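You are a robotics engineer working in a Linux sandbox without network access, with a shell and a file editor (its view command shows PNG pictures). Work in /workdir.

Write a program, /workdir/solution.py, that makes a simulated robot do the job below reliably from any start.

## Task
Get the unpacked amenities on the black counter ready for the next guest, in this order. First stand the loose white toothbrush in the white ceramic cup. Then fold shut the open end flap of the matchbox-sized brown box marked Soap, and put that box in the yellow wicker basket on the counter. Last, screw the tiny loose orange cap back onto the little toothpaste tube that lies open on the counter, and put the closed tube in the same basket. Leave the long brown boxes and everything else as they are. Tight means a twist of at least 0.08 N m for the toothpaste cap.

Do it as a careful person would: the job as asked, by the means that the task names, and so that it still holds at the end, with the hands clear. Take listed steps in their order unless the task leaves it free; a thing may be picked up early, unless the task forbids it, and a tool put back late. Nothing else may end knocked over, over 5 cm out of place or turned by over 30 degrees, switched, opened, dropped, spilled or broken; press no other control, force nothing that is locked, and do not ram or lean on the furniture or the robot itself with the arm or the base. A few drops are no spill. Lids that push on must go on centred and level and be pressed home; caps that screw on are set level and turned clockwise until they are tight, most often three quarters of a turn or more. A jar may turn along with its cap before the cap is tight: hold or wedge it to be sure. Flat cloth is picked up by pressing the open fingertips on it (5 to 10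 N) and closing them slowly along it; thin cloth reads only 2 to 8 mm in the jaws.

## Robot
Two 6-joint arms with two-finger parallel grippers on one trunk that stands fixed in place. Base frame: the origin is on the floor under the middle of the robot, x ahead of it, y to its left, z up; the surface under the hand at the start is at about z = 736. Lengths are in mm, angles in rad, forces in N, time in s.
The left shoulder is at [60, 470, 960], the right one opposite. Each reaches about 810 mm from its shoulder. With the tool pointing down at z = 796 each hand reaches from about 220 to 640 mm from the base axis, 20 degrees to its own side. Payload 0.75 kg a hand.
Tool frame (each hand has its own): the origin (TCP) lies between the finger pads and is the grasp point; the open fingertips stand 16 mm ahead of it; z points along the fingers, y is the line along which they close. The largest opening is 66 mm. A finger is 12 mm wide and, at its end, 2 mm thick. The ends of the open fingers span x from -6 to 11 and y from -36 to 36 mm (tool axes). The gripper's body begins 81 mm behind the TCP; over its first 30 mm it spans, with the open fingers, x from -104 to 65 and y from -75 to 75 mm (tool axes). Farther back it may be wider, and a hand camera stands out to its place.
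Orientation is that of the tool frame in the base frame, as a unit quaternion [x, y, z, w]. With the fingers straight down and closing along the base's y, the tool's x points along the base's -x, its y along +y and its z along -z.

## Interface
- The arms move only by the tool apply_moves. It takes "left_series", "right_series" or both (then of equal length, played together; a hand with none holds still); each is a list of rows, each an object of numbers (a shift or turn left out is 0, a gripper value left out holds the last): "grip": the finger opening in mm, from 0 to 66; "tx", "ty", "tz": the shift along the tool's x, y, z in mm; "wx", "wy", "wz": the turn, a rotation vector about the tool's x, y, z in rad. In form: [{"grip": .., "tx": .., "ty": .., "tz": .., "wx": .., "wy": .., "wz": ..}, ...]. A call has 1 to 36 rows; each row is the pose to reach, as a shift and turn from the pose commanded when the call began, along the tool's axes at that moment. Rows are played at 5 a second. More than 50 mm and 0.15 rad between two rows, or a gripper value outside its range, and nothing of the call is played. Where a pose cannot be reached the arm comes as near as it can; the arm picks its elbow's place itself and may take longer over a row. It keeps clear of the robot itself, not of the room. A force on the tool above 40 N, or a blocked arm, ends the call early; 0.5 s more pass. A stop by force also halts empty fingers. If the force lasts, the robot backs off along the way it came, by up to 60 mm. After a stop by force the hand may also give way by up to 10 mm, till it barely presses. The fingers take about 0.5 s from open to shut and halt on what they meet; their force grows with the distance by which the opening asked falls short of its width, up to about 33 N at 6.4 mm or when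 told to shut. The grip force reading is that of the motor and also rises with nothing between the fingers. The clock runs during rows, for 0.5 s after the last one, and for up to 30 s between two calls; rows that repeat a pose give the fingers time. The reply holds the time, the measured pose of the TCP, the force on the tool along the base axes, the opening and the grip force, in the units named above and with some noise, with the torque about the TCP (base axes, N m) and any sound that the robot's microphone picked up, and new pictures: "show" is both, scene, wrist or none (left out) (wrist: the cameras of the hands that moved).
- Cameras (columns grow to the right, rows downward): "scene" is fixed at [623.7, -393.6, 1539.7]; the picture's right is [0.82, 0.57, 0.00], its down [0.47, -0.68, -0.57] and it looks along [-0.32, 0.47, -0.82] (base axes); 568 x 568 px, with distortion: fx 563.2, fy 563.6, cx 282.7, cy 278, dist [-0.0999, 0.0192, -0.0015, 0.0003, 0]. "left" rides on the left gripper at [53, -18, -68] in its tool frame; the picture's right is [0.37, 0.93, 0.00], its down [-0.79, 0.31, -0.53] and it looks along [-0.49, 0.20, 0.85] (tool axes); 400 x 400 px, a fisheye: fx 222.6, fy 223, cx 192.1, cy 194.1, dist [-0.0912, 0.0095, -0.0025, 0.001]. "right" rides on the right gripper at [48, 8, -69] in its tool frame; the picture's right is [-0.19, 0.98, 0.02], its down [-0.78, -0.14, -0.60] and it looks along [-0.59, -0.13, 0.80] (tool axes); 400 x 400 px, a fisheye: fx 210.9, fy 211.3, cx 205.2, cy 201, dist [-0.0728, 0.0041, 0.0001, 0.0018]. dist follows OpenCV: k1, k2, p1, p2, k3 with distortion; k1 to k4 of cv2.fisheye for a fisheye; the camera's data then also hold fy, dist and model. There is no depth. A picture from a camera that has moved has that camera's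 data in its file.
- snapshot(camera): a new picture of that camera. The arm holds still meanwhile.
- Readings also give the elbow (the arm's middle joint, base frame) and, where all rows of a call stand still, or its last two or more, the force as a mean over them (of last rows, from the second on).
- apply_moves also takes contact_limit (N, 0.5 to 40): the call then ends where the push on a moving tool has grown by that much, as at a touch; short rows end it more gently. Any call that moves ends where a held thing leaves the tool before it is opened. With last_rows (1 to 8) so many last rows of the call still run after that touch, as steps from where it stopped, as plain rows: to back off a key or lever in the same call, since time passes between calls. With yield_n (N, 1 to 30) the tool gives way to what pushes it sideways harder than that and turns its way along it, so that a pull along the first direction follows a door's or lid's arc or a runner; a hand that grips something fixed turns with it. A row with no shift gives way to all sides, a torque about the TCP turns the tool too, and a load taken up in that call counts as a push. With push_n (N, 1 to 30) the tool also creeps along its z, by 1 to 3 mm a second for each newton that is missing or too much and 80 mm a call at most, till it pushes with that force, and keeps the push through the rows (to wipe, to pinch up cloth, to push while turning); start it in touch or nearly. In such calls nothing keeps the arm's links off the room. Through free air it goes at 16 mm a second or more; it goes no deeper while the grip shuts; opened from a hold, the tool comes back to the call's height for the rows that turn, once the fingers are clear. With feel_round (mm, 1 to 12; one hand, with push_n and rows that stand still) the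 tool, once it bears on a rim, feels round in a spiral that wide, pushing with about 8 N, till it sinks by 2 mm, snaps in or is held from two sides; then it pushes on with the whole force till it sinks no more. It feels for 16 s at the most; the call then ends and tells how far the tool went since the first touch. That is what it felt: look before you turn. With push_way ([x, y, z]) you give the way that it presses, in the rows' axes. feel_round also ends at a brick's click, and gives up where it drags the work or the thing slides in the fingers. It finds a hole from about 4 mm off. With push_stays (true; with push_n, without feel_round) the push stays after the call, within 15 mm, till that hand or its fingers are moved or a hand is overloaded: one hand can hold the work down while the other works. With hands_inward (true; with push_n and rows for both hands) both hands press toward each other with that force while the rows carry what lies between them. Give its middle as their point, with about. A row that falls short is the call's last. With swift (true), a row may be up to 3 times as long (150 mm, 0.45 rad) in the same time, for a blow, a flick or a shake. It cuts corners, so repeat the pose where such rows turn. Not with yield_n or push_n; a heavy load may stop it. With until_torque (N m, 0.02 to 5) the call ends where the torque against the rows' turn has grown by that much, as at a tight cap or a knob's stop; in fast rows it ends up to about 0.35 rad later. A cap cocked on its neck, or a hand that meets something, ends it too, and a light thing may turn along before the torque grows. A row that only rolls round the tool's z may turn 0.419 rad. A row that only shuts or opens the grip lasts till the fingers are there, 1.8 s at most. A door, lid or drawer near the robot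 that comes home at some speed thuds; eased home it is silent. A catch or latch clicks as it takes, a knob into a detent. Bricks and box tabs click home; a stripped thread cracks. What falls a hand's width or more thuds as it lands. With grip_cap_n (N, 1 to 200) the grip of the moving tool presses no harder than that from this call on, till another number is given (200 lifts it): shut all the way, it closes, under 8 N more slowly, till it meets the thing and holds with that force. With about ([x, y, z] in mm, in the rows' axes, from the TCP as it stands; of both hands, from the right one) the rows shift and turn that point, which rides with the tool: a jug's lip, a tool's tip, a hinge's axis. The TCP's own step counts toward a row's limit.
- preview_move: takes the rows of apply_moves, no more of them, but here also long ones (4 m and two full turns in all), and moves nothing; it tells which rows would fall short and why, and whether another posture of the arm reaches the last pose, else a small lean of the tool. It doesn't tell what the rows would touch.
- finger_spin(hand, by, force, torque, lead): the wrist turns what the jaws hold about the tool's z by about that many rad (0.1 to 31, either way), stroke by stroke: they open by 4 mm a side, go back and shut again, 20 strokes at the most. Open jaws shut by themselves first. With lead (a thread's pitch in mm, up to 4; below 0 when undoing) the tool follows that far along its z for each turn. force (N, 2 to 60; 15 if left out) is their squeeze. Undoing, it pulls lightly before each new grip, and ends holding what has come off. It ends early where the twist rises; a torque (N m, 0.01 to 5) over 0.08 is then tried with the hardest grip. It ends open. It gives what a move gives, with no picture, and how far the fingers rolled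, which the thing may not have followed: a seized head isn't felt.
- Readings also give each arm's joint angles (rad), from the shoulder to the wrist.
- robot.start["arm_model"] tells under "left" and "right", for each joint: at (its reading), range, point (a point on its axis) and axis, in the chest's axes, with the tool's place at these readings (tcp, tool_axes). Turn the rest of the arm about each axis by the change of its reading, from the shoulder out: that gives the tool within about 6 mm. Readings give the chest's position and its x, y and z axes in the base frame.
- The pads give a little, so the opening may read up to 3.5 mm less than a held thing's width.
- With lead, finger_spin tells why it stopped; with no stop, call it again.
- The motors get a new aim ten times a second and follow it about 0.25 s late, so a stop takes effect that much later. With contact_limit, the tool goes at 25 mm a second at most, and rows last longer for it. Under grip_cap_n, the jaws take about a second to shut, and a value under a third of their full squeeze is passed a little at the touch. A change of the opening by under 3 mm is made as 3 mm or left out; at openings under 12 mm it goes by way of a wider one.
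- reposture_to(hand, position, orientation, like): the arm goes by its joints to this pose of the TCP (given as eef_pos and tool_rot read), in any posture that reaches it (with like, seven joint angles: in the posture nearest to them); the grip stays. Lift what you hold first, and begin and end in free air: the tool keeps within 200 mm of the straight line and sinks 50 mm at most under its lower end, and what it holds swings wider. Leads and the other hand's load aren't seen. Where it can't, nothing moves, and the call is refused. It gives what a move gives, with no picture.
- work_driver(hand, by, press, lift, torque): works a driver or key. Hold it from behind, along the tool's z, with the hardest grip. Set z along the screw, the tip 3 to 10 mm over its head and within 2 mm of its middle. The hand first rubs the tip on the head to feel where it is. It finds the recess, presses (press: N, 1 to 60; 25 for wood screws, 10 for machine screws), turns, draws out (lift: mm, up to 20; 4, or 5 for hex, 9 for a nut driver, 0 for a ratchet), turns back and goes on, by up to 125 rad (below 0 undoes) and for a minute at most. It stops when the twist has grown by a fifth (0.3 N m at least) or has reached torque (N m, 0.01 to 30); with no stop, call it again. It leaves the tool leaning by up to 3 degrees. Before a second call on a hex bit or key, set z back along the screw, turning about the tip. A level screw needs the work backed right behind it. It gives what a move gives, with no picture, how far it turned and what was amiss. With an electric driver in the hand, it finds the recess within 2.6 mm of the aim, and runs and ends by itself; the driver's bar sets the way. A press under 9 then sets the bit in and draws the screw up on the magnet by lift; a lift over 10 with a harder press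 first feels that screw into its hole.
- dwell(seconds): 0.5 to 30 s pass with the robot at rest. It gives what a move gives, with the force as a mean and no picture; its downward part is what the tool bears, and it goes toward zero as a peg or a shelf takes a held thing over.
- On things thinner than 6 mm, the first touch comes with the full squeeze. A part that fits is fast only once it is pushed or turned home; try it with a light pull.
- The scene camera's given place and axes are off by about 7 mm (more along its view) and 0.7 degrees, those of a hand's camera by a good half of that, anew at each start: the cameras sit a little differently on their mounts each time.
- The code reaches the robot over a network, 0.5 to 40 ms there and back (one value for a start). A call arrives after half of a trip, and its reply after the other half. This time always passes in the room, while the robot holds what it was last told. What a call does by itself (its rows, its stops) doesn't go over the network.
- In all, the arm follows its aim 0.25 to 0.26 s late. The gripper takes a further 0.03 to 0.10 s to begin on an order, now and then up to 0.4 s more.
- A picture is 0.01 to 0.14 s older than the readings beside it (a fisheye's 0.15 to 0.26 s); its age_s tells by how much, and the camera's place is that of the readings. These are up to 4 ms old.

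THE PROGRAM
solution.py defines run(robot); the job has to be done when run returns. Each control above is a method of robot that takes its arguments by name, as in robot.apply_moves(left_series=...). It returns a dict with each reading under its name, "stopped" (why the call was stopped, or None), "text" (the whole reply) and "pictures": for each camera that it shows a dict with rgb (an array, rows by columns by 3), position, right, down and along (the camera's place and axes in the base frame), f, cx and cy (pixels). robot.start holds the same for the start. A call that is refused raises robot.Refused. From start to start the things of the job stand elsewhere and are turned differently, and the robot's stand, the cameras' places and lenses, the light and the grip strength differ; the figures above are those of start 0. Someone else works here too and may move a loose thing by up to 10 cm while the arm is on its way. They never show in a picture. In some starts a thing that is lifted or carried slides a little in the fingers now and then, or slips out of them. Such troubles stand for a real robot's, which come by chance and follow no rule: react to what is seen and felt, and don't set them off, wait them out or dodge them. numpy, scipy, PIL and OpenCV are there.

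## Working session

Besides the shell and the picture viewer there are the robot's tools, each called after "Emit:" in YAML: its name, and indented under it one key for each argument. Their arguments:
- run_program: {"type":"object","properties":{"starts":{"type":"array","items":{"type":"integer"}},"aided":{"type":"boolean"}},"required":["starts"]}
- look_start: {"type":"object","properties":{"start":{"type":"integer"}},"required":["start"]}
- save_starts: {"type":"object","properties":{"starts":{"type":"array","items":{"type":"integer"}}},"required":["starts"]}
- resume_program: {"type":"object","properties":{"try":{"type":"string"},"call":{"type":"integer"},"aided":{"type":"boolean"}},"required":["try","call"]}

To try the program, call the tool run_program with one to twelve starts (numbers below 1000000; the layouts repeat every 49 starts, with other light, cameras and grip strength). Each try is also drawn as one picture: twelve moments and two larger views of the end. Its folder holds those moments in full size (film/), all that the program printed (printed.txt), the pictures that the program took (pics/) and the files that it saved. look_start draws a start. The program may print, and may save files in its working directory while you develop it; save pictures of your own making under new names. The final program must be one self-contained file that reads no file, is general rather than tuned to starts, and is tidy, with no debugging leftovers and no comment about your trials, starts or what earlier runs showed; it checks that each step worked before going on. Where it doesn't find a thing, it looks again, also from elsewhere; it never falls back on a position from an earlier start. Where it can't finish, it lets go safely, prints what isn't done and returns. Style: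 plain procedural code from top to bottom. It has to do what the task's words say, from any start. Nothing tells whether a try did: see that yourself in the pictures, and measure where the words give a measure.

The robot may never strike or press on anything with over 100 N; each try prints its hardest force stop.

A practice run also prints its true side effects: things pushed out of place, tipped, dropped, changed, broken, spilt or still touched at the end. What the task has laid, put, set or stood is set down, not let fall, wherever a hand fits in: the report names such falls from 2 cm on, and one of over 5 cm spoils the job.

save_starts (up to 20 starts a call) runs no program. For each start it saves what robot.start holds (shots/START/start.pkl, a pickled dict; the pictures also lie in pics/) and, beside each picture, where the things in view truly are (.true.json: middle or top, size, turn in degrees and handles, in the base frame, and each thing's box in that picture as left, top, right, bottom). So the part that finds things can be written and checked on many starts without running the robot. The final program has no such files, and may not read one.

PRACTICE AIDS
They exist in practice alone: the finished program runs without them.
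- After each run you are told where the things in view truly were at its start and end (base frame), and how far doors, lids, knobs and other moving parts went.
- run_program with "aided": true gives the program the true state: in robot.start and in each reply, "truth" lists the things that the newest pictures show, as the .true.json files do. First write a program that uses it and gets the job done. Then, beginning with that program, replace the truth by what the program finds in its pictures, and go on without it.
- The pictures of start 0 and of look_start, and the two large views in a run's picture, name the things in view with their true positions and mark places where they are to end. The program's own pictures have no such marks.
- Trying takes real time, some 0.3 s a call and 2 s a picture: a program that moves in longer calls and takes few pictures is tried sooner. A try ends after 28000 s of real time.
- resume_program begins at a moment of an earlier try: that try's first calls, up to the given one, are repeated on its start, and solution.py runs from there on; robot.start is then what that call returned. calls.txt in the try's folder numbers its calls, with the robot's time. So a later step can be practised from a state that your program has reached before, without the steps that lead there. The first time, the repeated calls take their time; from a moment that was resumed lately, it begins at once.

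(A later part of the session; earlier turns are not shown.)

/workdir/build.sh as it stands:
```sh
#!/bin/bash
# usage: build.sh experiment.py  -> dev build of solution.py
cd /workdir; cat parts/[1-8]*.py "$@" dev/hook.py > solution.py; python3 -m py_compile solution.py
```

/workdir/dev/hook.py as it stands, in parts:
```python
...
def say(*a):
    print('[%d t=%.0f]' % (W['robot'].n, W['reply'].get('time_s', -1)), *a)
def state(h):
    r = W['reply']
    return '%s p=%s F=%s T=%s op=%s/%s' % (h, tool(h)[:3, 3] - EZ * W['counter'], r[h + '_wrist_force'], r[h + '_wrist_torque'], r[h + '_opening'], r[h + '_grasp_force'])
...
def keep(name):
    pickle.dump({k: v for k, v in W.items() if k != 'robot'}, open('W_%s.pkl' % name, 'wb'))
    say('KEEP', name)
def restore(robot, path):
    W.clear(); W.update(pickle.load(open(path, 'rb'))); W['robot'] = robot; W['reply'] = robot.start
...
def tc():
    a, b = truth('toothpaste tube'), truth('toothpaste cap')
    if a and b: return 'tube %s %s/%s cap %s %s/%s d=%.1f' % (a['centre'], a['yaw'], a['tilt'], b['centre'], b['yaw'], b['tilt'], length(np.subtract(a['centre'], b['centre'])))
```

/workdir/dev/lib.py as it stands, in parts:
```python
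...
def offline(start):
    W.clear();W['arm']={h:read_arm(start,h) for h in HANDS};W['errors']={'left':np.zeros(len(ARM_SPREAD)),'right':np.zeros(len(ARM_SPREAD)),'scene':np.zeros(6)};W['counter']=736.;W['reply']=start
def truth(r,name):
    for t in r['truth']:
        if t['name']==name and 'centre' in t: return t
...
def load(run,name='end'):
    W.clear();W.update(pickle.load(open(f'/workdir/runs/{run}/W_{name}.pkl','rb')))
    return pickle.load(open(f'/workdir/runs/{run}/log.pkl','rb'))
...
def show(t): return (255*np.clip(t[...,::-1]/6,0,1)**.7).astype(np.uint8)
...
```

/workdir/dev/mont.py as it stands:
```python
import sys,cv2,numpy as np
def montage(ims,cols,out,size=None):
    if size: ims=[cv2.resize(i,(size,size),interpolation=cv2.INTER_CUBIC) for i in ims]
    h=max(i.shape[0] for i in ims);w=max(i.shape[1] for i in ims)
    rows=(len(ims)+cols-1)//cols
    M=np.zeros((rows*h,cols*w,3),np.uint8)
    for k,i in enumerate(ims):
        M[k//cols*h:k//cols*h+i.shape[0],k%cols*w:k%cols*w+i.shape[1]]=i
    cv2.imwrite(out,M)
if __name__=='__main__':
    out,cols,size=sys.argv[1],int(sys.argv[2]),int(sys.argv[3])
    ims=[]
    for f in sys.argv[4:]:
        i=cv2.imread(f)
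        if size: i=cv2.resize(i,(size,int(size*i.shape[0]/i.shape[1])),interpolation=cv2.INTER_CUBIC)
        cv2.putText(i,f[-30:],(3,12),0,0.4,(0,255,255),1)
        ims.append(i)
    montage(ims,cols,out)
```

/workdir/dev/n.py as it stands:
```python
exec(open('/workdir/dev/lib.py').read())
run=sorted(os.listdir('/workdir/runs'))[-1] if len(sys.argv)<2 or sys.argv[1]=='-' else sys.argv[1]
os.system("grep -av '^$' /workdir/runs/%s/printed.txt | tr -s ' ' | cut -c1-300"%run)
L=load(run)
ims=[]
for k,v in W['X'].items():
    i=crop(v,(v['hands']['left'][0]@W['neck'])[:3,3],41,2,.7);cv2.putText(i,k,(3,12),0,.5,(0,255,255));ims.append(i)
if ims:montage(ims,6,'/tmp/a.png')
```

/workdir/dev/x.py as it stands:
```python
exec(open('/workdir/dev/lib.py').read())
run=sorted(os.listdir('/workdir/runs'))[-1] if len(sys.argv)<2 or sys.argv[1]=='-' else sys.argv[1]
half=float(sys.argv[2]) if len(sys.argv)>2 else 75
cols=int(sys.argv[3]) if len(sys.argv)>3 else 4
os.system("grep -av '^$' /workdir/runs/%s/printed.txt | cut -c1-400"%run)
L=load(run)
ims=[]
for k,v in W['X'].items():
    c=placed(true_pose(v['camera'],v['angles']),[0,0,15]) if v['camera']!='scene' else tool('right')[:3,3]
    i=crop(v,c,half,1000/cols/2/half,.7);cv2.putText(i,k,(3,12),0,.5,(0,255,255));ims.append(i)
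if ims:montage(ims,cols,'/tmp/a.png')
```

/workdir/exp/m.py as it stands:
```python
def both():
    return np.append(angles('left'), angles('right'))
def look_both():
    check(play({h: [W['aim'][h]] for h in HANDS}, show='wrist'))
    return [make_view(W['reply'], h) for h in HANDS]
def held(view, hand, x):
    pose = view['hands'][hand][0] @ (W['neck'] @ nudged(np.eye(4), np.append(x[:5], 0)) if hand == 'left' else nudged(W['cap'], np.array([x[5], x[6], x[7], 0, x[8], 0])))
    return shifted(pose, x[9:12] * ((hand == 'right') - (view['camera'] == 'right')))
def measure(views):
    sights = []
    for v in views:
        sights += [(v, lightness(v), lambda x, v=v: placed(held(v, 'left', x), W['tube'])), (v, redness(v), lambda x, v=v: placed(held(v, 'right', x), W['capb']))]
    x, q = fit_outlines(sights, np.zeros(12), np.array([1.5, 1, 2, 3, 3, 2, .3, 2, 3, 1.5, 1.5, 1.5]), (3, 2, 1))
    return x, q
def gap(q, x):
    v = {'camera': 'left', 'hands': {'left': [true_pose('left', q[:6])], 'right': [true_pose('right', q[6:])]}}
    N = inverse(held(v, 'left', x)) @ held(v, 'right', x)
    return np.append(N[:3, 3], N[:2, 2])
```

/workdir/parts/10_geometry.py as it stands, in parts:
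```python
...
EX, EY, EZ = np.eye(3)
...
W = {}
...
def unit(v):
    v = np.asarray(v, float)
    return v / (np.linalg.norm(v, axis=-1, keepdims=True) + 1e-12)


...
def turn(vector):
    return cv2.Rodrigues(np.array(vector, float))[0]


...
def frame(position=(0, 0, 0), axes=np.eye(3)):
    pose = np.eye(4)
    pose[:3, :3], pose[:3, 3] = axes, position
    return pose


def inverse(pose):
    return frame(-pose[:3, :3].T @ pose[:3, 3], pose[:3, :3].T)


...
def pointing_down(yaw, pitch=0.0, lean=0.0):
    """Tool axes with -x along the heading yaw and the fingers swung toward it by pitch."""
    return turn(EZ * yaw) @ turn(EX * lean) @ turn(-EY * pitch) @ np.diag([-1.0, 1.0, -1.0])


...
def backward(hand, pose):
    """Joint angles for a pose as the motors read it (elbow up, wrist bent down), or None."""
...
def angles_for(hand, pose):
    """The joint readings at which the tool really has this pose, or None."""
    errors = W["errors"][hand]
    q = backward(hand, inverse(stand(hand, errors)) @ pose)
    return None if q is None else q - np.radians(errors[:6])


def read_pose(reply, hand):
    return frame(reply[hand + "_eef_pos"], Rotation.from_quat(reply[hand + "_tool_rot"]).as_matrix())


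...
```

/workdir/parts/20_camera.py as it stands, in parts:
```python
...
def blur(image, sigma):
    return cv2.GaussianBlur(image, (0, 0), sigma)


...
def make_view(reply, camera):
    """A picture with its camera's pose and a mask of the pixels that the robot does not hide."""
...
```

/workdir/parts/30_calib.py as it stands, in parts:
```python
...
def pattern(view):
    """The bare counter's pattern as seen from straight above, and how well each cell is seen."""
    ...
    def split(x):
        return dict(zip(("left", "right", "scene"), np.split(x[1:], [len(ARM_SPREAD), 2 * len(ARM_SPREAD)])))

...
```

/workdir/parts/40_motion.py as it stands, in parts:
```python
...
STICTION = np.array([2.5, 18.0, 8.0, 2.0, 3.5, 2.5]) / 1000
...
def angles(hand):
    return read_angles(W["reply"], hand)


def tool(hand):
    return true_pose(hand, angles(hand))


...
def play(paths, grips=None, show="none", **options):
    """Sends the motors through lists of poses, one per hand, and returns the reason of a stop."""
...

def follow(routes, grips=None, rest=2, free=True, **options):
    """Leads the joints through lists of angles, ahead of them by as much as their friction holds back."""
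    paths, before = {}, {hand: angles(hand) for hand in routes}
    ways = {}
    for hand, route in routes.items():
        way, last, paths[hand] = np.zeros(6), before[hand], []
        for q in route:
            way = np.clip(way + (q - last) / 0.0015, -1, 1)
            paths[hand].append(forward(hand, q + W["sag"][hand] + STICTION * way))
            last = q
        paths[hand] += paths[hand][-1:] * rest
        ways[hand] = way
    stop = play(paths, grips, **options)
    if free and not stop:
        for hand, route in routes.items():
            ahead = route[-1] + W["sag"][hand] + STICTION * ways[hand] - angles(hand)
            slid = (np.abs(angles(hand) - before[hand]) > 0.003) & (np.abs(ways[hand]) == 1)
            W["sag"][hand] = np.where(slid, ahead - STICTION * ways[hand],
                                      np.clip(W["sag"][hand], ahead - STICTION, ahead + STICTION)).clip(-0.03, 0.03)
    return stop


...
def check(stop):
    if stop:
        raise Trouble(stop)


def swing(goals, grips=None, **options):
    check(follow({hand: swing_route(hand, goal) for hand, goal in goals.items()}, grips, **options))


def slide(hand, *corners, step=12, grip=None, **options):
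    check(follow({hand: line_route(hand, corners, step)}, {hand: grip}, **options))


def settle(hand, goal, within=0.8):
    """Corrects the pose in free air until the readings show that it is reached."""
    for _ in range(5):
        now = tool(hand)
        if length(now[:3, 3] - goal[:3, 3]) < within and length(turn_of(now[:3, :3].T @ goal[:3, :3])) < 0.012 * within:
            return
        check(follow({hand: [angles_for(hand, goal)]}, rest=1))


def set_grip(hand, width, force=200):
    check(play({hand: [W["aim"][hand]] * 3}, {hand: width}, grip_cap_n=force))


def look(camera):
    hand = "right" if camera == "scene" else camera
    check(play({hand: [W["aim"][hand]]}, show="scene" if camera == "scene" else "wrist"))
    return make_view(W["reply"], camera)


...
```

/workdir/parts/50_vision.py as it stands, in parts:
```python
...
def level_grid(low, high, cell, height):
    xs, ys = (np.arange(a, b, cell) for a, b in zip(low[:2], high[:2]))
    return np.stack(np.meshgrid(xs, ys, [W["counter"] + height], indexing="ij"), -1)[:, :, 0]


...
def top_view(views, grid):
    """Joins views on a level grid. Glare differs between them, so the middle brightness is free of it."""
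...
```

Emit:
resume_program:
  try: "016_start0"
  call: 133
  aided: true

```text
start 0: the program ran to its end; ended at 272 s after 22 calls; force stops 0; side effects: toothpaste is still touched; toothpaste/cap is still touched; picture: runs/018_start0/film.png
truly, at the start (base frame, mm): toothbrush middle [408.0, -126.0, 743.0], turned -18.0 degrees; toothbrush cup top [565.0, -154.0, 742.0], turned -86.0 degrees; right end flap middle [313.0, 146.0, 757.0], turned to 121.2 degrees (shut 0.0, open 165.0); soap box middle [317.0, 180.0, 744.0], turned -97.0 degrees; counter basket middle [539.0, 101.0, 771.0], turned 82.0 degrees; toothpaste tube middle [339.0, -27.0, 743.0], turned 4.0 degrees; toothpaste cap middle [310.0, -42.0, 742.0], turned -67.0 degrees; shampoo bottle cap middle [585.0, 262.0, 804.0], turned -46.0 degrees; toothbrush cup middle [565.0, -154.0, 786.0], turned -86.0 degrees; body wash bottle cap middle [595.0, 323.0, 804.0], turned -58.0 degrees; small shampoo bottle middle [585.0, 262.0, 772.0], turned -46.0 degrees; lotion bottle cap middle [576.0, 392.0, 804.0], turned -55.0 degrees
truly, at the end (base frame, mm): toothbrush middle [408.0, -126.0, 743.0], turned -18.0 degrees; toothbrush cup top [565.0, -154.0, 742.0], turned -86.0 degrees; right end flap middle [313.0, 146.0, 757.0], turned to 121.2 degrees (shut 0.0, open 165.0); soap box middle [317.0, 180.0, 744.0], turned -97.0 degrees; counter basket middle [539.0, 101.0, 771.0], turned 82.0 degrees; toothpaste tube middle [355.0, 67.0, 874.0], turned -23.0 degrees; toothpaste cap middle [357.0, 38.0, 889.0], turned 165.0 degrees; left end flap middle [320.0, 205.0, 744.0], turned to -0.0 degrees (shut 0.0, open 165.0); toothbrush cup middle [565.0, -154.0, 786.0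], turned -86.0 degrees; shampoo bottle cap middle [585.0, 262.0, 804.0], turned -46.0 degrees; small shampoo bottle middle [585.0, 262.0, 772.0], turned -46.0 degrees; left end flap middle [647.0, -86.0, 742.0], turned to -0.0 degrees (shut 0.0, open 165.0); body wash bottle cap middle [595.0, 323.0, 804.0], turned -58.0 degrees; small body wash bottle middle [595.0, 323.0, 772.0], turned -58.0 degrees; comb box middle [651.0, -182.0, 742.0], turned 92.0 degrees; lotion bottle cap middle [576.0, 392.0, 804.0], turned -55.0 degrees
truly, parts that move: right end flap turns from 0 (shut) to 165 (open) degrees: 121.2 at the start, 121.2 to 121.2 on the way, 121.2 at the end; left end flap turns from 0 (shut) to 165 (open) degrees: -0 at the start, -0 to -0 on the way, -0 at the end; left end flap turns from 0 (shut) to 165 (open) degrees: -0 at the start, -0 to -0 on the way, -0 at the end; right end flap turns from 0 (shut) to 165 (open) degrees: 121.2 at the start, 121.2 to 121.2 on the way, 121.2 at the end; right end flap turns from 0 (shut) to 165 (open) degrees: -0 at the start, -0 to -0 on the way, -0 at the end; left end flap turns from 0 (shut) to 165 (open) degrees: -0 at the start, -0 to -0 on the way, -0 at the end
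```

```bash
cd /workdir && python3 dev/n.py
```

```text
[1 t=244] open [ 1.2 -1.01 -8. ] q7 2.033 lag 0.005 F 5.1 0.8 T 0.07 0.07 13.2 20.5 0.1 tube [350.0, 61.0, 875.0] 1.0/58 cap [351.0, 34.0, 892.0] -161.0/58 d=31.9
[2 t=247] back [ 6.73 0.94 -7.35] q7 -2.759 lag -0.001 F -9.3 1.7 T 0.07 0.08 13.2 20.5 0.1 tube [348.0, 61.0, 875.0] 1.0/67 cap [348.0, 30.0, 888.0] -163.0/67 d=33.6
[4 t=250] shut [ 6.97 1.87 -7. ] q7 -2.756 lag -0.004 F -2.1 1.4 T -0.08 0.01 13.2 9.9 33.3 tube [348.0, 61.0, 875.0] 1.0/67 cap [348.0, 31.0, 888.0] -156.0/64 d=32.7
[6 t=252] 0 [ 6.78 1.22 -6.48] q7 -2.272 lag 0.013 F -2.4 1.0 T 0.20 0.03 13.2 9.9 33.0 tube [349.0, 61.0, 875.0] 1.0/63 cap [350.0, 32.0, 890.0] -170.0/63 d=32.7
[8 t=254] 1 [ 8.11 -0.89 -6.41] q7 -1.778 lag 0.019 F -2.1 1.0 T 0.29 0.04 13.2 7.9 32.8 tube [350.0, 61.0, 875.0] -2.0/59 cap [350.0, 33.0, 891.0] -177.0/60 d=32.2
[10 t=257] 2 [ 7.97 -4.38 -6.77] q7 -1.255 lag -0.004 F 1.0 -0.6 T -0.04 -0.27 11.9 7.6 32.6 tube [351.0, 63.0, 874.0] -23.0/60 cap [351.0, 35.0, 891.0] 165.0/60 d=32.8
 [11] {'stopped': 'stopped in row 5 (right hand): the held thing left the tool; the commanded pose is now the measured one', 'stopped in row 5 (right hand)': 'the held thing left the tool; the commanded pose is now the measured one'}
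[12 t=260] 3 [ 6.99 -7.99 -6.04] q7 -0.771 lag 0.002 F 0.3 0.7 T 0.07 0.16 11.6 0.0 22.8 tube [353.0, 65.0, 874.0] -26.0/59 cap [354.0, 37.0, 890.0] 163.0/59 d=32.3
[14 t=262] 4 [ 7.46 -8.98 -5.48] q7 -0.279 lag 0.009 F -2.0 -0.0 T 0.15 0.07 11.6 0.0 22.6 tube [354.0, 65.0, 874.0] -26.0/59 cap [355.0, 37.0, 890.0] 163.0/60 d=32.3
[16 t=264] 5 [ 8.17 -9.12 -5.34] q7 0.220 lag 0.009 F -2.8 -0.9 T 0.13 0.18 11.6 0.0 22.9 tube [354.0, 66.0, 874.0] -25.0/59 cap [356.0, 38.0, 890.0] 163.0/59 d=32.3
[18 t=267] 6 [ 9.6 -10.77 -5.32] q7 0.737 lag -0.009 F 1.8 1.2 T -0.04 0.21 11.6 0.0 22.3 tube [354.0, 66.0, 874.0] -26.0/59 cap [356.0, 38.0, 890.0] 163.0/59 d=32.3
[20 t=269] 7 [ 9.74 -10.33 -5.26] q7 1.230 lag -0.002 F -0.9 -0.0 T -0.04 0.15 11.6 0.0 23.0 tube [354.0, 66.0, 874.0] -26.0/59 cap [356.0, 38.0, 890.0] 163.0/59 d=32.3
[22 t=272] 8 [ 8.39 -13.61 -5.38] q7 1.712 lag 0.016 F -2.0 -1.4 T 0.18 -0.06 11.9 0.0 23.2 tube [355.0, 67.0, 874.0] -23.0/62 cap [357.0, 38.0, 889.0] 165.0/62 d=32.7
[22 t=272] KEEP end
```

View /tmp/a.png

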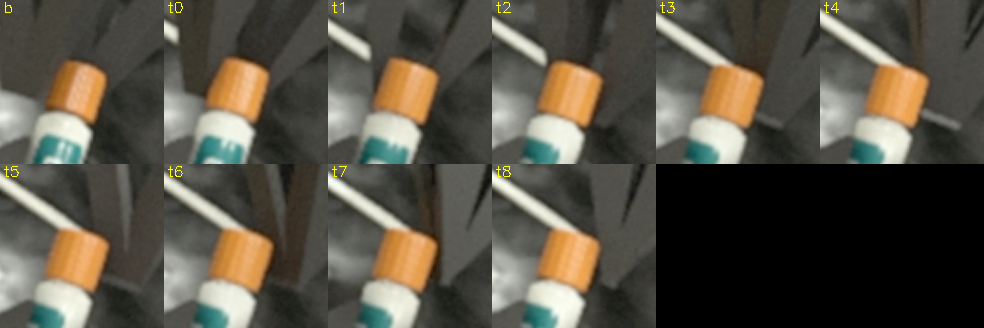

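```bash
cd /workdir
python3 - <<'E'
p='/workdir/parts/40_motion.py';s=open(p).read()
s=s.replace("def follow(routes, grips=None, rest=2,","def follow(routes, grips=None, rest=4,")
s=s.replace('''            W["sag"][hand] = np.where(slid, ahead - STICTION * ways[hand],
                                      np.clip(W["sag"][hand], ahead - STICTION, ahead + STICTION)).clip(-0.03, 0.03)''','''            shown = np.where(slid, ahead - STICTION * ways[hand], np.clip(W["sag"][hand], ahead - STICTION, ahead + STICTION))
            W["sag"][hand] = np.clip(0.3 * W["sag"][hand] + 0.7 * shown, -0.03, 0.03)''')
s=s.replace("check(follow({hand: [angles_for(hand, goal)]}, rest=1))","check(follow({hand: [angles_for(hand, goal)]}))")
open(p,'w').write(s)
E
cat > exp/e13.py <<'E'
def run(robot):
    restore(robot, '/workdir/runs/015_start0/W_end.pkl')
    W['X'] = X = {}; x = W['x']
    n = (tool('left') @ W['neck'])[:3, 2]
    def rep(k):
        r = W['reply']; say(k, gap(both(), x)[:3], 'q7 %.3f lag %.3f' % (angles('right')[5], backward('right', W['aim']['right'])[5] - angles('right')[5]), 'F %.1f %.1f' % (n @ r['right_wrist_force'], n @ r['left_wrist_force']), 'T %.2f %.2f' % (n @ r['right_wrist_torque'], n @ r['left_wrist_torque']), r['left_opening'], r['left_grasp_force'], r['right_opening'], r['right_grasp_force'], tc())
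    set_grip('left', 0, 200); rep('firm')
    rel = inverse(tool('left')) @ tool('right')
    set_grip('right', 26); rep('open')
    A = W['aim']['right']
    play({'right': [A @ frame(axes=turn(-EZ * a)) for a in np.linspace(0.3, 5.7, 18)]}); rep('back')
    goal = tool('left') @ rel @ frame(-EZ * 3, turn(-EZ * 5.7))
    for d in (30, 15, 7, 3, 0):
        slide('right', goal @ frame(-EZ * d), step=4); rep(d)
    X['b'] = look('left')
    set_grip('right', 0, 200); rep('shut')
    keep('shut')
    for k in range(11):
        A = W['aim']['right']
        stop = play({'right': [A @ frame(axes=turn(EZ * a)) for a in np.linspace(0.1, 0.5, 5)]}, until_torque=0.1)
        rep(k)
        if stop: break
    X['t'] = look('left'); rep('end')
E
./build.sh exp/m.py exp/e13.py; python3 - <<'E'
import json,glob,numpy as np
for n in range(20):
    T={}
    for f in glob.glob(f'/workdir/shots/{n}/pics/*.true.json'):
        for t in json.load(open(f))['things']:
            if 'centre' in t:T[t['name']]=t
    d=lambda k:[int(np.hypot(T[k]['centre'][0]-60,T[k]['centre'][1]-s*470)) for s in (1,-1)] if k in T else None
    print(n,'basket',d('counter basket'),T['counter basket']['yaw'],'cup',d('toothbrush cup')[1],'box',d('soap box'),'tube',d('toothpaste tube'),'cap',d('toothpaste cap'),'brush',d('toothbrush')[1],T['toothbrush']['yaw'])
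E
```

```text
0 basket [604, 745] 82.0 cup 595 box [387, 698] tube [569, 523] cap [569, 495] brush 489 -18.0
1 basket [702, 712] -112.0 cup 603 box [483, 698] tube [636, 524] cap [633, 479] brush 481 110.0Traceback (most recent call last):
  File "<stdin>", line 8, in <module>
TypeError: 'NoneType' object is not subscriptable
```

Emit:
resume_program:
  try: "015_start0"
  call: 111
  aided: true

```text
start 0: the program ran to its end; ended at 253 s after 22 calls; force stops 0; side effects: toothpaste is still touched; toothpaste/cap is still touched; picture: runs/019_start0/film.png
truly, at the start (base frame, mm): toothbrush middle [408.0, -126.0, 743.0], turned -18.0 degrees; toothbrush cup top [565.0, -154.0, 742.0], turned -86.0 degrees; right end flap middle [313.0, 146.0, 757.0], turned to 121.2 degrees (shut 0.0, open 165.0); soap box middle [317.0, 180.0, 744.0], turned -97.0 degrees; counter basket middle [539.0, 101.0, 771.0], turned 82.0 degrees; toothpaste tube middle [339.0, -27.0, 743.0], turned 4.0 degrees; toothpaste cap middle [310.0, -42.0, 742.0], turned -67.0 degrees; shampoo bottle cap middle [585.0, 262.0, 804.0], turned -46.0 degrees; toothbrush cup middle [565.0, -154.0, 786.0], turned -86.0 degrees; body wash bottle cap middle [595.0, 323.0, 804.0], turned -58.0 degrees; small shampoo bottle middle [585.0, 262.0, 772.0], turned -46.0 degrees; lotion bottle cap middle [576.0, 392.0, 804.0], turned -55.0 degrees
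truly, at the end (base frame, mm): toothbrush middle [408.0, -126.0, 743.0], turned -18.0 degrees; toothbrush cup top [565.0, -154.0, 742.0], turned -86.0 degrees; right end flap middle [313.0, 146.0, 757.0], turned to 121.2 degrees (shut 0.0, open 165.0); soap box middle [317.0, 180.0, 744.0], turned -97.0 degrees; counter basket middle [539.0, 101.0, 771.0], turned 82.0 degrees; toothpaste tube middle [350.0, 61.0, 875.0], turned 1.0 degrees; toothpaste cap middle [350.0, 34.0, 893.0], turned -179.0 degrees; left end flap middle [320.0, 205.0, 744.0], turned to -0.0 degrees (shut 0.0, open 165.0); toothbrush cup middle [565.0, -154.0, 786.0], turned -86.0 degrees; shampoo bottle cap middle [585.0, 262.0, 804.0], turned -46.0 degrees; small shampoo bottle middle [585.0, 262.0, 772.0], turned -46.0 degrees; left end flap middle [647.0, -86.0, 742.0], turned to -0.0 degrees (shut 0.0, open 165.0); body wash bottle cap middle [595.0, 323.0, 804.0], turned -58.0 degrees; small body wash bottle middle [595.0, 323.0, 772.0], turned -58.0 degrees; comb box middle [651.0, -182.0, 742.0], turned 92.0 degrees; right end flap middle [714.0, -80.0, 745.0], turned to -0.0 degrees (shut 0.0, open 165.0)
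truly, parts that move: right end flap turns from 0 (shut) to 165 (open) degrees: 121.2 at the start, 121.2 to 121.2 on the way, 121.2 at the end; right end flap turns from 0 (shut) to 165 (open) degrees: 121.2 at the start, 121.2 to 121.2 on the way, 121.2 at the end; left end flap turns from 0 (shut) to 165 (open) degrees: -0 at the start, -0 to -0 on the way, -0 at the end; right end flap turns from 0 (shut) to 165 (open) degrees: -0 at the start, -0 to -0 on the way, -0 at the end; left end flap turns from 0 (shut) to 165 (open) degrees: -0 at the start, -0 to -0 on the way, -0 at the end; left end flap turns from 0 (shut) to 165 (open) degrees: -0 at the start, -0 to -0 on the way, -0 at the end
```

```bash
cd /workdir && python3 dev/n.py
```

```text
[1 t=214] firm [ 0.16 -0.81 -4.86] q7 2.927 lag 0.012 F 7.3 2.2 T 0.12 0.22 11.9 26.3 10.9 15.2 tube [351.0, 62.0, 874.0] 1.0/56 cap [351.0, 34.0, 893.0] 121.0/56 d=33.8
[2 t=215] open [ 0.17 -0.44 -6.84] q7 2.929 lag 0.010 F 4.2 0.9 T 0.17 0.27 11.9 26.9 25.7 0.0 tube [351.0, 61.0, 874.0] 1.0/56 cap [351.0, 33.0, 893.0] 122.0/56 d=33.8
[3 t=220] back [-0.66 -1.85 -6.7 ] q7 -2.747 lag -0.013 F 7.0 0.2 T -0.04 0.24 11.9 26.7 25.7 0.1 tube [351.0, 61.0, 874.0] 1.0/56 cap [351.0, 33.0, 893.0] 122.0/56 d=33.8
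[4 t=223] 30 [-0.47 -0.79 26.58] q7 -2.759 lag 0.007 F -14.7 0.7 T -0.10 0.22 11.9 26.2 25.7 0.1 tube [350.0, 61.0, 874.0] 1.0/56 cap [351.0, 33.0, 893.0] 122.0/56 d=33.9
[5 t=225] 15 [-1.69 0.68 14.34] q7 -2.754 lag 0.006 F 12.2 -0.1 T 0.11 0.26 11.9 26.9 25.7 0.0 tube [350.0, 61.0, 874.0] 1.0/56 cap [351.0, 33.0, 893.0] 122.0/56 d=33.9
[6 t=227] 7 [-1.76 -0.11 5.4 ] q7 -2.751 lag 0.003 F 13.0 0.4 T 0.02 0.25 11.9 26.7 25.7 0.1 tube [350.0, 61.0, 874.0] 1.0/56 cap [351.0, 33.0, 893.0] 122.0/56 d=33.9
[7 t=229] 3 [-0.56 -0.36 1.56] q7 -2.742 lag -0.010 F 12.1 0.8 T 0.04 0.25 11.9 26.4 25.7 0.0 tube [350.0, 61.0, 874.0] 1.0/56 cap [351.0, 33.0, 893.0] 122.0/56 d=33.9
[8 t=230] 0 [ 0.3 0.13 -1.59] q7 -2.758 lag -0.002 F 11.2 0.5 T -0.01 0.26 11.9 26.6 25.7 0.0 tube [350.0, 61.0, 874.0] 1.0/56 cap [351.0, 33.0, 893.0] 122.0/56 d=33.9
[10 t=232] shut [ 0.57 -0.09 -1.54] q7 -2.758 lag -0.002 F 12.9 -0.1 T 0.11 0.23 11.9 27.0 10.2 33.1 tube [351.0, 62.0, 874.0] 1.0/56 cap [351.0, 33.0, 894.0] 122.0/55 d=35.2
[10 t=232] KEEP shut
[11 t=234] 0 [ 0.78 -0.49 -1.93] q7 -2.255 lag -0.005 F 13.0 0.4 T -0.08 0.14 11.9 26.9 10.2 33.1 tube [351.0, 62.0, 875.0] 1.0/55 cap [352.0, 34.0, 894.0] 75.0/55 d=33.9
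[12 t=236] 1 [ 0.37 -0.53 -1.98] q7 -1.761 lag 0.002 F 9.6 -0.8 T 0.02 0.10 11.9 27.1 10.2 32.8 tube [353.0, 63.0, 875.0] 2.0/55 cap [353.0, 35.0, 894.0] 38.0/55 d=33.8
[13 t=238] 2 [ 0.04 -0.93 -2.41] q7 -1.253 lag -0.006 F 7.8 -1.8 T -0.02 -0.12 11.9 26.5 10.2 33.2 tube [353.0, 63.0, 875.0] 2.0/55 cap [353.0, 35.0, 894.0] 15.0/55 d=33.8
[14 t=240] 3 [ 0.01 -1.22 -2.26] q7 -0.768 lag 0.008 F 7.2 -0.8 T 0.14 0.01 11.9 26.5 10.2 32.5 tube [353.0, 63.0, 875.0] 2.0/56 cap [353.0, 36.0, 893.0] -1.0/56 d=32.4
[15 t=241] 4 [-0.26 -1.21 -2.4 ] q7 -0.255 lag -0.005 F 6.3 -2.3 T -0.00 -0.16 11.9 26.1 10.2 33.5 tube [352.0, 63.0, 874.0] 2.0/56 cap [353.0, 35.0, 893.0] -19.0/56 d=33.9
[16 t=243] 5 [-0.48 -0.76 -2.39] q7 0.237 lag 0.002 F 5.4 -1.3 T 0.13 -0.16 11.9 27.1 10.2 33.1 tube [352.0, 63.0, 874.0] 2.0/56 cap [353.0, 36.0, 893.0] -45.0/56 d=33.0
[17 t=245] 6 [-0.28 -0.68 -2.71] q7 0.730 lag 0.008 F 4.1 -1.0 T 0.09 -0.19 11.9 26.6 10.2 32.9 tube [352.0, 63.0, 874.0] 2.0/56 cap [352.0, 35.0, 893.0] -90.0/57 d=33.8
[18 t=247] 7 [-0.35 -0.16 -2.88] q7 1.234 lag 0.003 F 6.2 -0.1 T 0.05 0.02 11.9 26.2 10.2 32.8 tube [351.0, 62.0, 874.0] 2.0/57 cap [352.0, 35.0, 892.0] -134.0/57 d=32.5
[19 t=248] 8 [-0.23 -0.01 -3.08] q7 1.735 lag 0.002 F 2.3 0.2 T 0.03 0.09 11.9 26.4 10.2 32.9 tube [351.0, 62.0, 874.0] 2.0/57 cap [351.0, 35.0, 892.0] -160.0/56 d=32.4
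[20 t=251] 9 [-0.38 0.54 -3.45] q7 2.220 lag 0.018 F 2.1 -0.0 T 0.27 0.09 11.9 25.8 10.6 32.8 tube [351.0, 62.0, 875.0] 2.0/57 cap [351.0, 35.0, 892.0] -173.0/57 d=31.9
[21 t=252] 10 [ 0.14 1.4 -3.31] q7 2.724 lag 0.014 F 4.1 -0.1 T 0.28 0.12 11.9 26.1 10.6 33.1 tube [350.0, 61.0, 875.0] 1.0/57 cap [350.0, 34.0, 892.0] -179.0/57 d=31.9
[22 t=253] end [ 0.05 1.4 -3.26] q7 2.724 lag 0.014 F 4.1 -0.7 T 0.29 0.11 11.9 26.3 10.2 32.8 tube [350.0, 61.0, 875.0] 1.0/57 cap [350.0, 34.0, 893.0] -179.0/57 d=32.4
[22 t=253] KEEP end
```

```bash
cd /workdir && cat > exp/e14.py <<'E'
def run(robot):
    restore(robot, '/workdir/runs/019_start0/W_shut.pkl')
    W['X'] = X = {}; x = W['x']
    n = (tool('left') @ W['neck'])[:3, 2]
    def rep(k):
        r = W['reply']; say(k, gap(both(), x)[:3], 'q7 %.3f lag %.3f' % (angles('right')[5], backward('right', W['aim']['right'])[5] - angles('right')[5]), 'F %.1f %.1f' % (n @ r['right_wrist_force'], n @ r['left_wrist_force']), 'T %.2f %.2f' % (n @ r['right_wrist_torque'], n @ r['left_wrist_torque']), r['left_opening'], r['left_grasp_force'], r['right_opening'], r['right_grasp_force'], tc())
    for k in range(2):
        W['reply'] = robot.finger_spin(hand='right', by=8, force=15, torque=0.12, lead=2.4)
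        print([l for l in W['reply']['text'].split('\n') if not l.startswith(('left', 'right_', 'chest'))])
        W['aim']['right'] = read_pose(W['reply'], 'right')
        X['t%d' % k] = look('left'); rep('end')
E
./build.sh exp/m.py exp/e14.py
```

```text
(no output)
```

Emit:
resume_program:
  try: "019_start0"
  call: 121
  aided: true

```text
start 0: the program ran to its end; ended at 278 s after 4 calls; force stops 0; side effects: toothpaste is still touched; picture: runs/020_start0/film.png
truly, at the start (base frame, mm): toothbrush middle [408.0, -126.0, 743.0], turned -18.0 degrees; toothbrush cup top [565.0, -154.0, 742.0], turned -86.0 degrees; right end flap middle [313.0, 146.0, 757.0], turned to 121.2 degrees (shut 0.0, open 165.0); soap box middle [317.0, 180.0, 744.0], turned -97.0 degrees; counter basket middle [539.0, 101.0, 771.0], turned 82.0 degrees; toothpaste tube middle [339.0, -27.0, 743.0], turned 4.0 degrees; toothpaste cap middle [310.0, -42.0, 742.0], turned -67.0 degrees; shampoo bottle cap middle [585.0, 262.0, 804.0], turned -46.0 degrees; toothbrush cup middle [565.0, -154.0, 786.0], turned -86.0 degrees; body wash bottle cap middle [595.0, 323.0, 804.0], turned -58.0 degrees; small shampoo bottle middle [585.0, 262.0, 772.0], turned -46.0 degrees; lotion bottle cap middle [576.0, 392.0, 804.0], turned -55.0 degrees
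truly, at the end (base frame, mm): toothbrush middle [408.0, -126.0, 743.0], turned -18.0 degrees; toothbrush cup top [565.0, -154.0, 742.0], turned -86.0 degrees; right end flap middle [313.0, 146.0, 757.0], turned to 121.2 degrees (shut 0.0, open 165.0); soap box middle [317.0, 180.0, 744.0], turned -97.0 degrees; counter basket middle [539.0, 101.0, 771.0], turned 82.0 degrees; toothpaste tube middle [350.0, 62.0, 874.0], turned 2.0 degrees; toothpaste cap middle [351.0, 34.0, 893.0], turned 52.0 degrees; left end flap middle [320.0, 205.0, 744.0], turned to -0.0 degrees (shut 0.0, open 165.0); toothbrush cup middle [565.0, -154.0, 786.0], turned -86.0 degrees; shampoo bottle cap middle [585.0, 262.0, 804.0], turned -46.0 degrees; small shampoo bottle middle [585.0, 262.0, 772.0], turned -46.0 degrees; left end flap middle [647.0, -86.0, 742.0], turned to -0.0 degrees (shut 0.0, open 165.0); body wash bottle cap middle [595.0, 323.0, 804.0], turned -58.0 degrees; small body wash bottle middle [595.0, 323.0, 772.0], turned -58.0 degrees; comb box middle [651.0, -182.0, 742.0], turned 92.0 degrees; right end flap middle [714.0, -80.0, 745.0], turned to -0.0 degrees (shut 0.0, open 165.0)
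truly, parts that move: right end flap turns from 0 (shut) to 165 (open) degrees: 121.2 at the start, 121.2 to 121.2 on the way, 121.2 at the end; right end flap turns from 0 (shut) to 165 (open) degrees: 121.2 at the start, 121.2 to 121.2 on the way, 121.2 at the end; left end flap turns from 0 (shut) to 165 (open) degrees: -0 at the start, -0 to -0 on the way, -0 at the end; right end flap turns from 0 (shut) to 165 (open) degrees: -0 at the start, -0 to -0 on the way, -0 at the end; left end flap turns from 0 (shut) to 165 (open) degrees: -0 at the start, -0 to -0 on the way, -0 at the end; left end flap turns from 0 (shut) to 165 (open) degrees: -0 at the start, -0 to -0 on the way, -0 at the end
```

```bash
cd /workdir && python3 dev/x.py
```

```text
  [1] {'stopped': 'the force on the tool changed by as much as was asked; the commanded pose is now the measured one', 'fingers rolled': 0.803, 'strokes': 1}
['time_s: 271.8', 'stopped: the force on the tool changed by as much as was asked; the commanded pose is now the measured one', 'fingers rolled: 0.803', 'strokes: 1']
[2 t=273] end [10.3  -0.82 19.4 ] q7 -1.414 lag 0.003 F -8.2 -0.3 T 0.10 0.19 11.9 26.9 65.7 0.1 tube [350.0, 62.0, 874.0] 2.0/56 cap [351.0, 34.0, 893.0] 52.0/56 d=33.9
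  [3] {'stopped': 'the jaws are shut, and hold nothing'}
['time_s: 277.6', 'fingers rolled: 0.0', 'strokes: 0', 'stopped: the jaws are shut, and hold nothing']
[4 t=278] end [11.85 -0.85 20.  ] q7 -1.415 lag -0.002 F -5.9 0.3 T -0.08 0.21 11.9 26.1 0.0 23.3 tube [350.0, 62.0, 874.0] 2.0/56 cap [351.0, 34.0, 893.0] 52.0/56 d=33.9
[4 t=278] KEEP end
```

```bash
cd /workdir
cat > exp/e15.py <<'E'
def run(robot):
    restore(robot, '/workdir/runs/005_start0/W_cal.pkl')
    z = W['counter']; r = np.radians
    W['X'] = X = {}
    def rep(k):
        b, f = truth('soap box'), truth('right end flap')
        say(k, state('left'), b and (b['centre'], b['yaw'], b['tilt']), f and f['now'])
    hinge = np.array([318.8, 150.3, z]); u = unit([-0.135, -0.99, 0])
    A = pointing_down(np.arctan2(u[1], u[0]) + r(90), r(35))
    def at(h): return frame(hinge + u * (6 - 33) + EZ * h - A @ [7, 0, 16] + A[:, 2] * [6, 6, 0], A)
    swing({'left': at(110), 'right': frame((330, -200, z + 200), pointing_down(0))}, {'left': 66})
    for h in (60, 35, 20, 14, 10, 6, 3):
        slide('left', at(h), step=5); X[str(h)] = look('left'); rep(h)
    for f in (5, 10, 15, 22):
        set_grip('left', 0, f); X['f%d' % f] = look('left'); rep('f%d' % f)
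        if 'click' in W['heard']: break
    set_grip('left', 66); rep('open')
    slide('left', at(45)); X['up'] = look('left'); rep('up')
E
./build.sh exp/e15.py
```

```text
(no output)
```

Emit:
resume_program:
  try: "005_start0"
  call: 8
  aided: true

```text
start 0: the program ran to its end; ended at 62 s after 21 calls; force stops 0; side effects: none; picture: runs/021_start0/film.png
truly, at the start (base frame, mm): toothbrush middle [408.0, -126.0, 743.0], turned -18.0 degrees; toothbrush cup top [565.0, -154.0, 742.0], turned -86.0 degrees; right end flap middle [313.0, 146.0, 757.0], turned to 121.2 degrees (shut 0.0, open 165.0); soap box middle [317.0, 180.0, 744.0], turned -97.0 degrees; counter basket middle [539.0, 101.0, 771.0], turned 82.0 degrees; toothpaste tube middle [339.0, -27.0, 743.0], turned 4.0 degrees; toothpaste cap middle [310.0, -42.0, 742.0], turned -67.0 degrees; shampoo bottle cap middle [585.0, 262.0, 804.0], turned -46.0 degrees; toothbrush cup middle [565.0, -154.0, 786.0], turned -86.0 degrees; body wash bottle cap middle [595.0, 323.0, 804.0], turned -58.0 degrees; small shampoo bottle middle [585.0, 262.0, 772.0], turned -46.0 degrees; lotion bottle cap middle [576.0, 392.0, 804.0], turned -55.0 degrees
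truly, at the end (base frame, mm): toothbrush middle [408.0, -126.0, 743.0], turned -18.0 degrees; toothbrush cup top [565.0, -154.0, 742.0], turned -86.0 degrees; right end flap middle [315.0, 156.0, 744.0], turned to -0.0 degrees (shut 0.0, open 165.0); soap box middle [317.0, 182.0, 744.0], turned -96.0 degrees; counter basket middle [539.0, 101.0, 771.0], turned 82.0 degrees; toothpaste tube middle [339.0, -27.0, 743.0], turned 4.0 degrees; toothpaste cap middle [310.0, -42.0, 742.0], turned -67.0 degrees; shampoo bottle cap middle [585.0, 262.0, 804.0], turned -46.0 degrees; small shampoo bottle middle [585.0, 262.0, 772.0], turned -46.0 degrees; toothbrush cup middle [565.0, -154.0, 786.0], turned -86.0 degrees; body wash bottle cap middle [595.0, 323.0, 804.0], turned -58.0 degrees; small body wash bottle middle [595.0, 323.0, 772.0], turned -58.0 degrees; lotion bottle cap middle [576.0, 392.0, 804.0], turned -55.0 degrees; small lotion bottle middle [576.0, 392.0, 772.0], turned -55.0 degrees; small steel bin middle [597.0, -411.0, 816.0], turned -86.0 degrees; comb box middle [651.0, -182.0, 742.0], turned 92.0 degrees
truly, parts that move: right end flap turns from 0 (shut) to 165 (open) degrees: 121.2 at the start, -0 to 121.2 on the way, -0 at the end; spray bottle trigger turns from 0 (shut) to 20 (open) degrees: -0 at the start, -0 to -0 on the way, -0 at the end; left end flap turns from 0 (shut) to 165 (open) degrees: -0 at the start, -0 to -0 on the way, -0 at the end
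```

```bash
cd /workdir && python3 dev/x.py - 125 5 | tr -s ' '
```

```text
[4 t=39] 60 left p=[323.03 177.01 77.28] F=[2.4, -3.9, 6.2] T=[0.33, -0.13, 0.29] op=66.0/0.0 ([317.0, 180.0, 744.0], -97.0, 0) 121.2
[6 t=42] 35 left p=[321.88 177.19 52.1 ] F=[1.6, -1.9, 4.6] T=[0.22, -0.17, 0.29] op=66.0/0.1 ([317.0, 180.0, 744.0], -97.0, 0) 121.2
[8 t=45] 20 left p=[323.02 176.23 38.23] F=[-7.2, 8.5, 6.9] T=[0.23, -0.19, 0.18] op=66.0/0.0 ([317.0, 179.0, 744.0], -97.0, 0) 113.2
[10 t=48] 14 left p=[323.63 176.22 32.31] F=[2.6, -3.4, 5.8] T=[0.23, -0.27, 0.31] op=66.0/0.0 ([317.0, 179.0, 744.0], -97.0, 0) 73.1
[12 t=50] 10 left p=[321.7 177.37 26.03] F=[-3.5, 6.9, 7.7] T=[-0.23, 0.31, -0.07] op=66.0/0.0 ([317.0, 184.0, 744.0], -97.0, 0) 47.1
[14 t=52] 6 left p=[323.52 177.77 23.46] F=[-7.8, 8.4, 7.6] T=[0.21, -0.27, 0.25] op=66.0/0.2 ([317.0, 184.0, 744.0], -96.0, 0) 39.6
[16 t=55] 3 left p=[323.78 177.83 19.97] F=[-5.4, 8.4, 6.7] T=[0.07, -0.08, 0.12] op=66.0/0.1 ([317.0, 184.0, 744.0], -96.0, 0) 38.9
 [17] {'heard': 'click'}
[18 t=58] f5 left p=[323.88 177.62 20.07] F=[-4.1, 5.8, 6.3] T=[0.19, -0.32, 0.09] op=52.8/4.4 ([318.0, 182.0, 744.0], -96.0, 0) -0.0
[19 t=59] open left p=[323.73 177.8 19.93] F=[-5.4, 11.1, 6.4] T=[-0.01, 0.02, -0.09] op=65.7/0.0 ([317.0, 182.0, 744.0], -96.0, 0) -0.0
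[21 t=62] up left p=[320.89 174.95 61.02] F=[7.8, -10.7, -11.3] T=[-0.24, 0.17, -0.22] op=65.7/0.0 ([317.0, 182.0, 744.0], -96.0, 0) -0.0
[21 t=62] KEEP end
```

View /tmp/a.png

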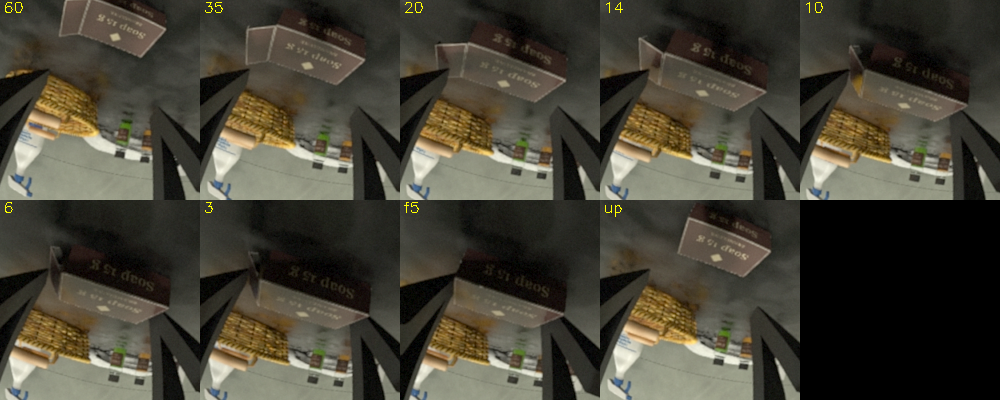

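```bash
cd /workdir
python3 - <<'E'
import json,glob,numpy as np
for n in range(20):
    T={}
    for f in glob.glob(f'/workdir/shots/{n}/pics/*.true.json'):
        for t in json.load(open(f))['things']:
            if 'centre' in t:T[t['name']]=t
    d=lambda k:[int(np.hypot(T[k]['centre'][0]-60,T[k]['centre'][1]-s*470)) for s in (1,-1)] if k in T else [0,0]
    print(n,'bk',*d('counter basket'),T['counter basket']['yaw'],'cup',d('toothbrush cup')[1],'box',*d('soap box'),'tube',*d('toothpaste tube'),'cap',d('toothpaste cap')[1],'br',d('toothbrush')[1],[T[k]['tilt'] for k in ('toothbrush','soap box','toothpaste cap') if k in T],np.round(json.load(open(f'/workdir/shots/{n}/pics/000_scene.json'))['position']))
E
cat > /tmp/a.py <<'E'
exec(open('/workdir/dev/lib.py').read())
ims=[]
for n in range(20):
    s=pickle.load(open(f'/workdir/shots/{n}/start.pkl','rb'));offline(s);W['views']=[]
    v=make_view(s,'scene')
    ims.append(show(top_view([v],level_grid((220,-450),(760,300),3,10))*.8))
montage(ims,4,'/tmp/a.png')
E
python3 /tmp/a.py
```

```text
0 bk 604 745 82.0 cup 595 box 387 698 tube 569 523 cap 495 br 489 [0, 0, 0] [ 624. -394. 1540.]
1 bk 702 712 -112.0 cup 603 box 483 698 tube 636 524 cap 479 br 481 [0, 0, 0] [ 482.  423. 1537.]
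2 bk 668 760 95.0 cup 0 box 462 714 tube 623 571 cap 531 br 479 [0, 0, 0] [ 640. -532. 1436.]
3 bk 699 690 -11.0 cup 595 box 518 638 tube 683 491 cap 444 br 483 [0, 0, 0] [ 846.  451. 1297.]
4 bk 724 665 -2.0 cup 545 box 476 651 tube 641 476 cap 437 br 420 [0, 0, 0] [ 659. -505. 1485.]
5 bk 623 745 19.0 cup 657 box 403 726 tube 574 577 cap 532 br 557 [0, 0, 0] [ 805. -645. 1727.]
6 bk 613 673 -90.0 cup 575 box 404 698 tube 574 517 cap 479 br 460 [0, 0, 0] [ 539.  525. 1471.]
7 bk 652 637 19.0 cup 602 box 446 667 tube 628 503 cap 457 br 399 [0, 0, 0] [ 791. -319. 1504.]
8 bk 659 661 -170.0 cup 592 box 427 684 tube 605 509 cap 479 br 454 [0, 0, 0] [ 818. -390. 1446.]
9 bk 727 707 -33.0 cup 619 box 520 689 tube 667 526 cap 498 br 529 [0, 0, 0] [ 681. -953. 1572.]
10 bk 698 688 19.0 cup 0 box 488 678 tube 662 519 cap 479 br 481 [0, 0, 0] [ 790. -476. 1483.]
11 bk 738 634 -97.0 cup 568 box 535 631 tube 697 470 cap 431 br 386 [0, 0, 0] [ 842.  386. 1334.]
12 bk 699 724 -92.0 cup 617 box 463 683 tube 647 520 cap 475 br 542 [0, 0, 0] [ 548. -849. 1732.]
13 bk 669 644 136.0 cup 523 box 441 641 tube 631 465 cap 444 br 371 [0, 0, 0] [ 243. -747. 1319.]
14 bk 693 737 -7.0 cup 591 box 487 644 tube 654 496 cap 460 br 504 [0, 0, 0] [ 109. -677. 1334.]
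15 bk 743 700 -85.0 cup 594 box 483 674 tube 656 514 cap 476 br 478 [0, 0, 0] [ 447. -695. 1396.]
16 bk 686 769 -21.0 cup 630 box 447 720 tube 609 551 cap 522 br 520 [0, 0, 0] [ 801. -354. 1518.]
17 bk 615 708 26.0 cup 604 box 439 670 tube 609 512 cap 475 br 412 [0, 0, 0] [ 638. -534. 1428.]
18 bk 694 722 -158.0 cup 639 box 478 687 tube 639 542 cap 498 br 521 [0, 0, 0] [ 403. -716. 1306.]
19 bk 673 670 139.0 cup 535 box 485 670 tube 647 488 cap 453 br 379 [0, 0, 0] [ 764.  327. 1461.]
```

View /tmp/a.png

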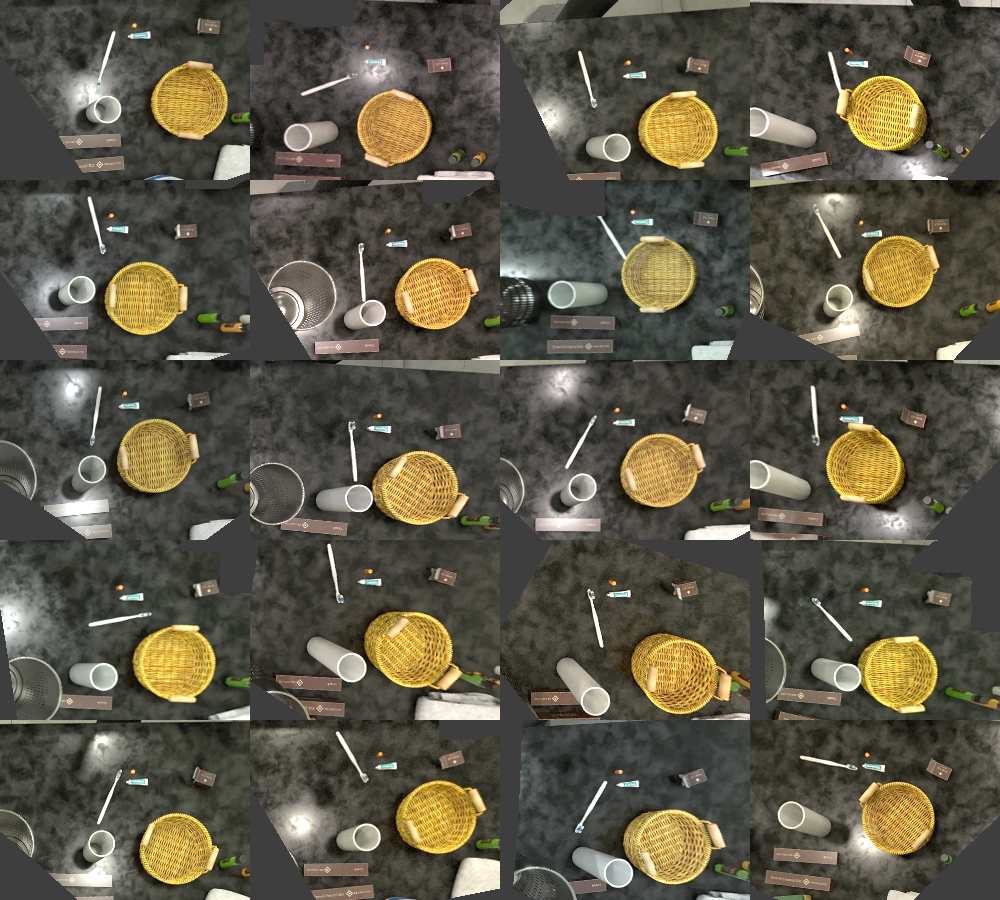

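```bash
cd /workdir && cat > /tmp/a.py <<'E'
exec(open('/workdir/dev/lib.py').read())
ims=[]
for run in ('005_start0','005_start5','006_start2'):
    L=load(run,'cal')
    P=[pattern(v) for v in W['views']]
    S=sum(s*w for s,w in P);Q=sum((s*w)**2 for s,w in P);A=sum(w for s,w in P);B=sum(w*w for s,w in P)
    c=blur((S*S-Q)/(A*A-B+1e-3),6)
    im=cv2.cvtColor((np.clip(c,0,1)*255).astype(np.uint8),cv2.COLOR_GRAY2BGR);im[c<.15,2]=128
    T={t['name']:t for _,_,r in L[:9] for t in r['truth'] if 'foot_top_z' in t}
    for t in T.values():
        cv2.circle(im,(int((t['centre'][1]+460)/1.5),int((t['centre'][0]-180)/1.5)),int(min(t['size'][:2])/3),(0,255,0))
    print([(k,t['centre'],t['size']) for k,t in T.items() if 'bin' in k])
    ims.append(cv2.resize(im,None,fx=.8,fy=.8))
montage(ims,2,'/tmp/a.png')
E
python3 /tmp/a.py
```

```text
[('small steel bin', [597.0, -411.0, 816.0], [153.0, 153.0, 160.0])]
[('small steel bin', [593.0, -353.0, 826.0], [175.0, 175.0, 184.0])]
[]
```

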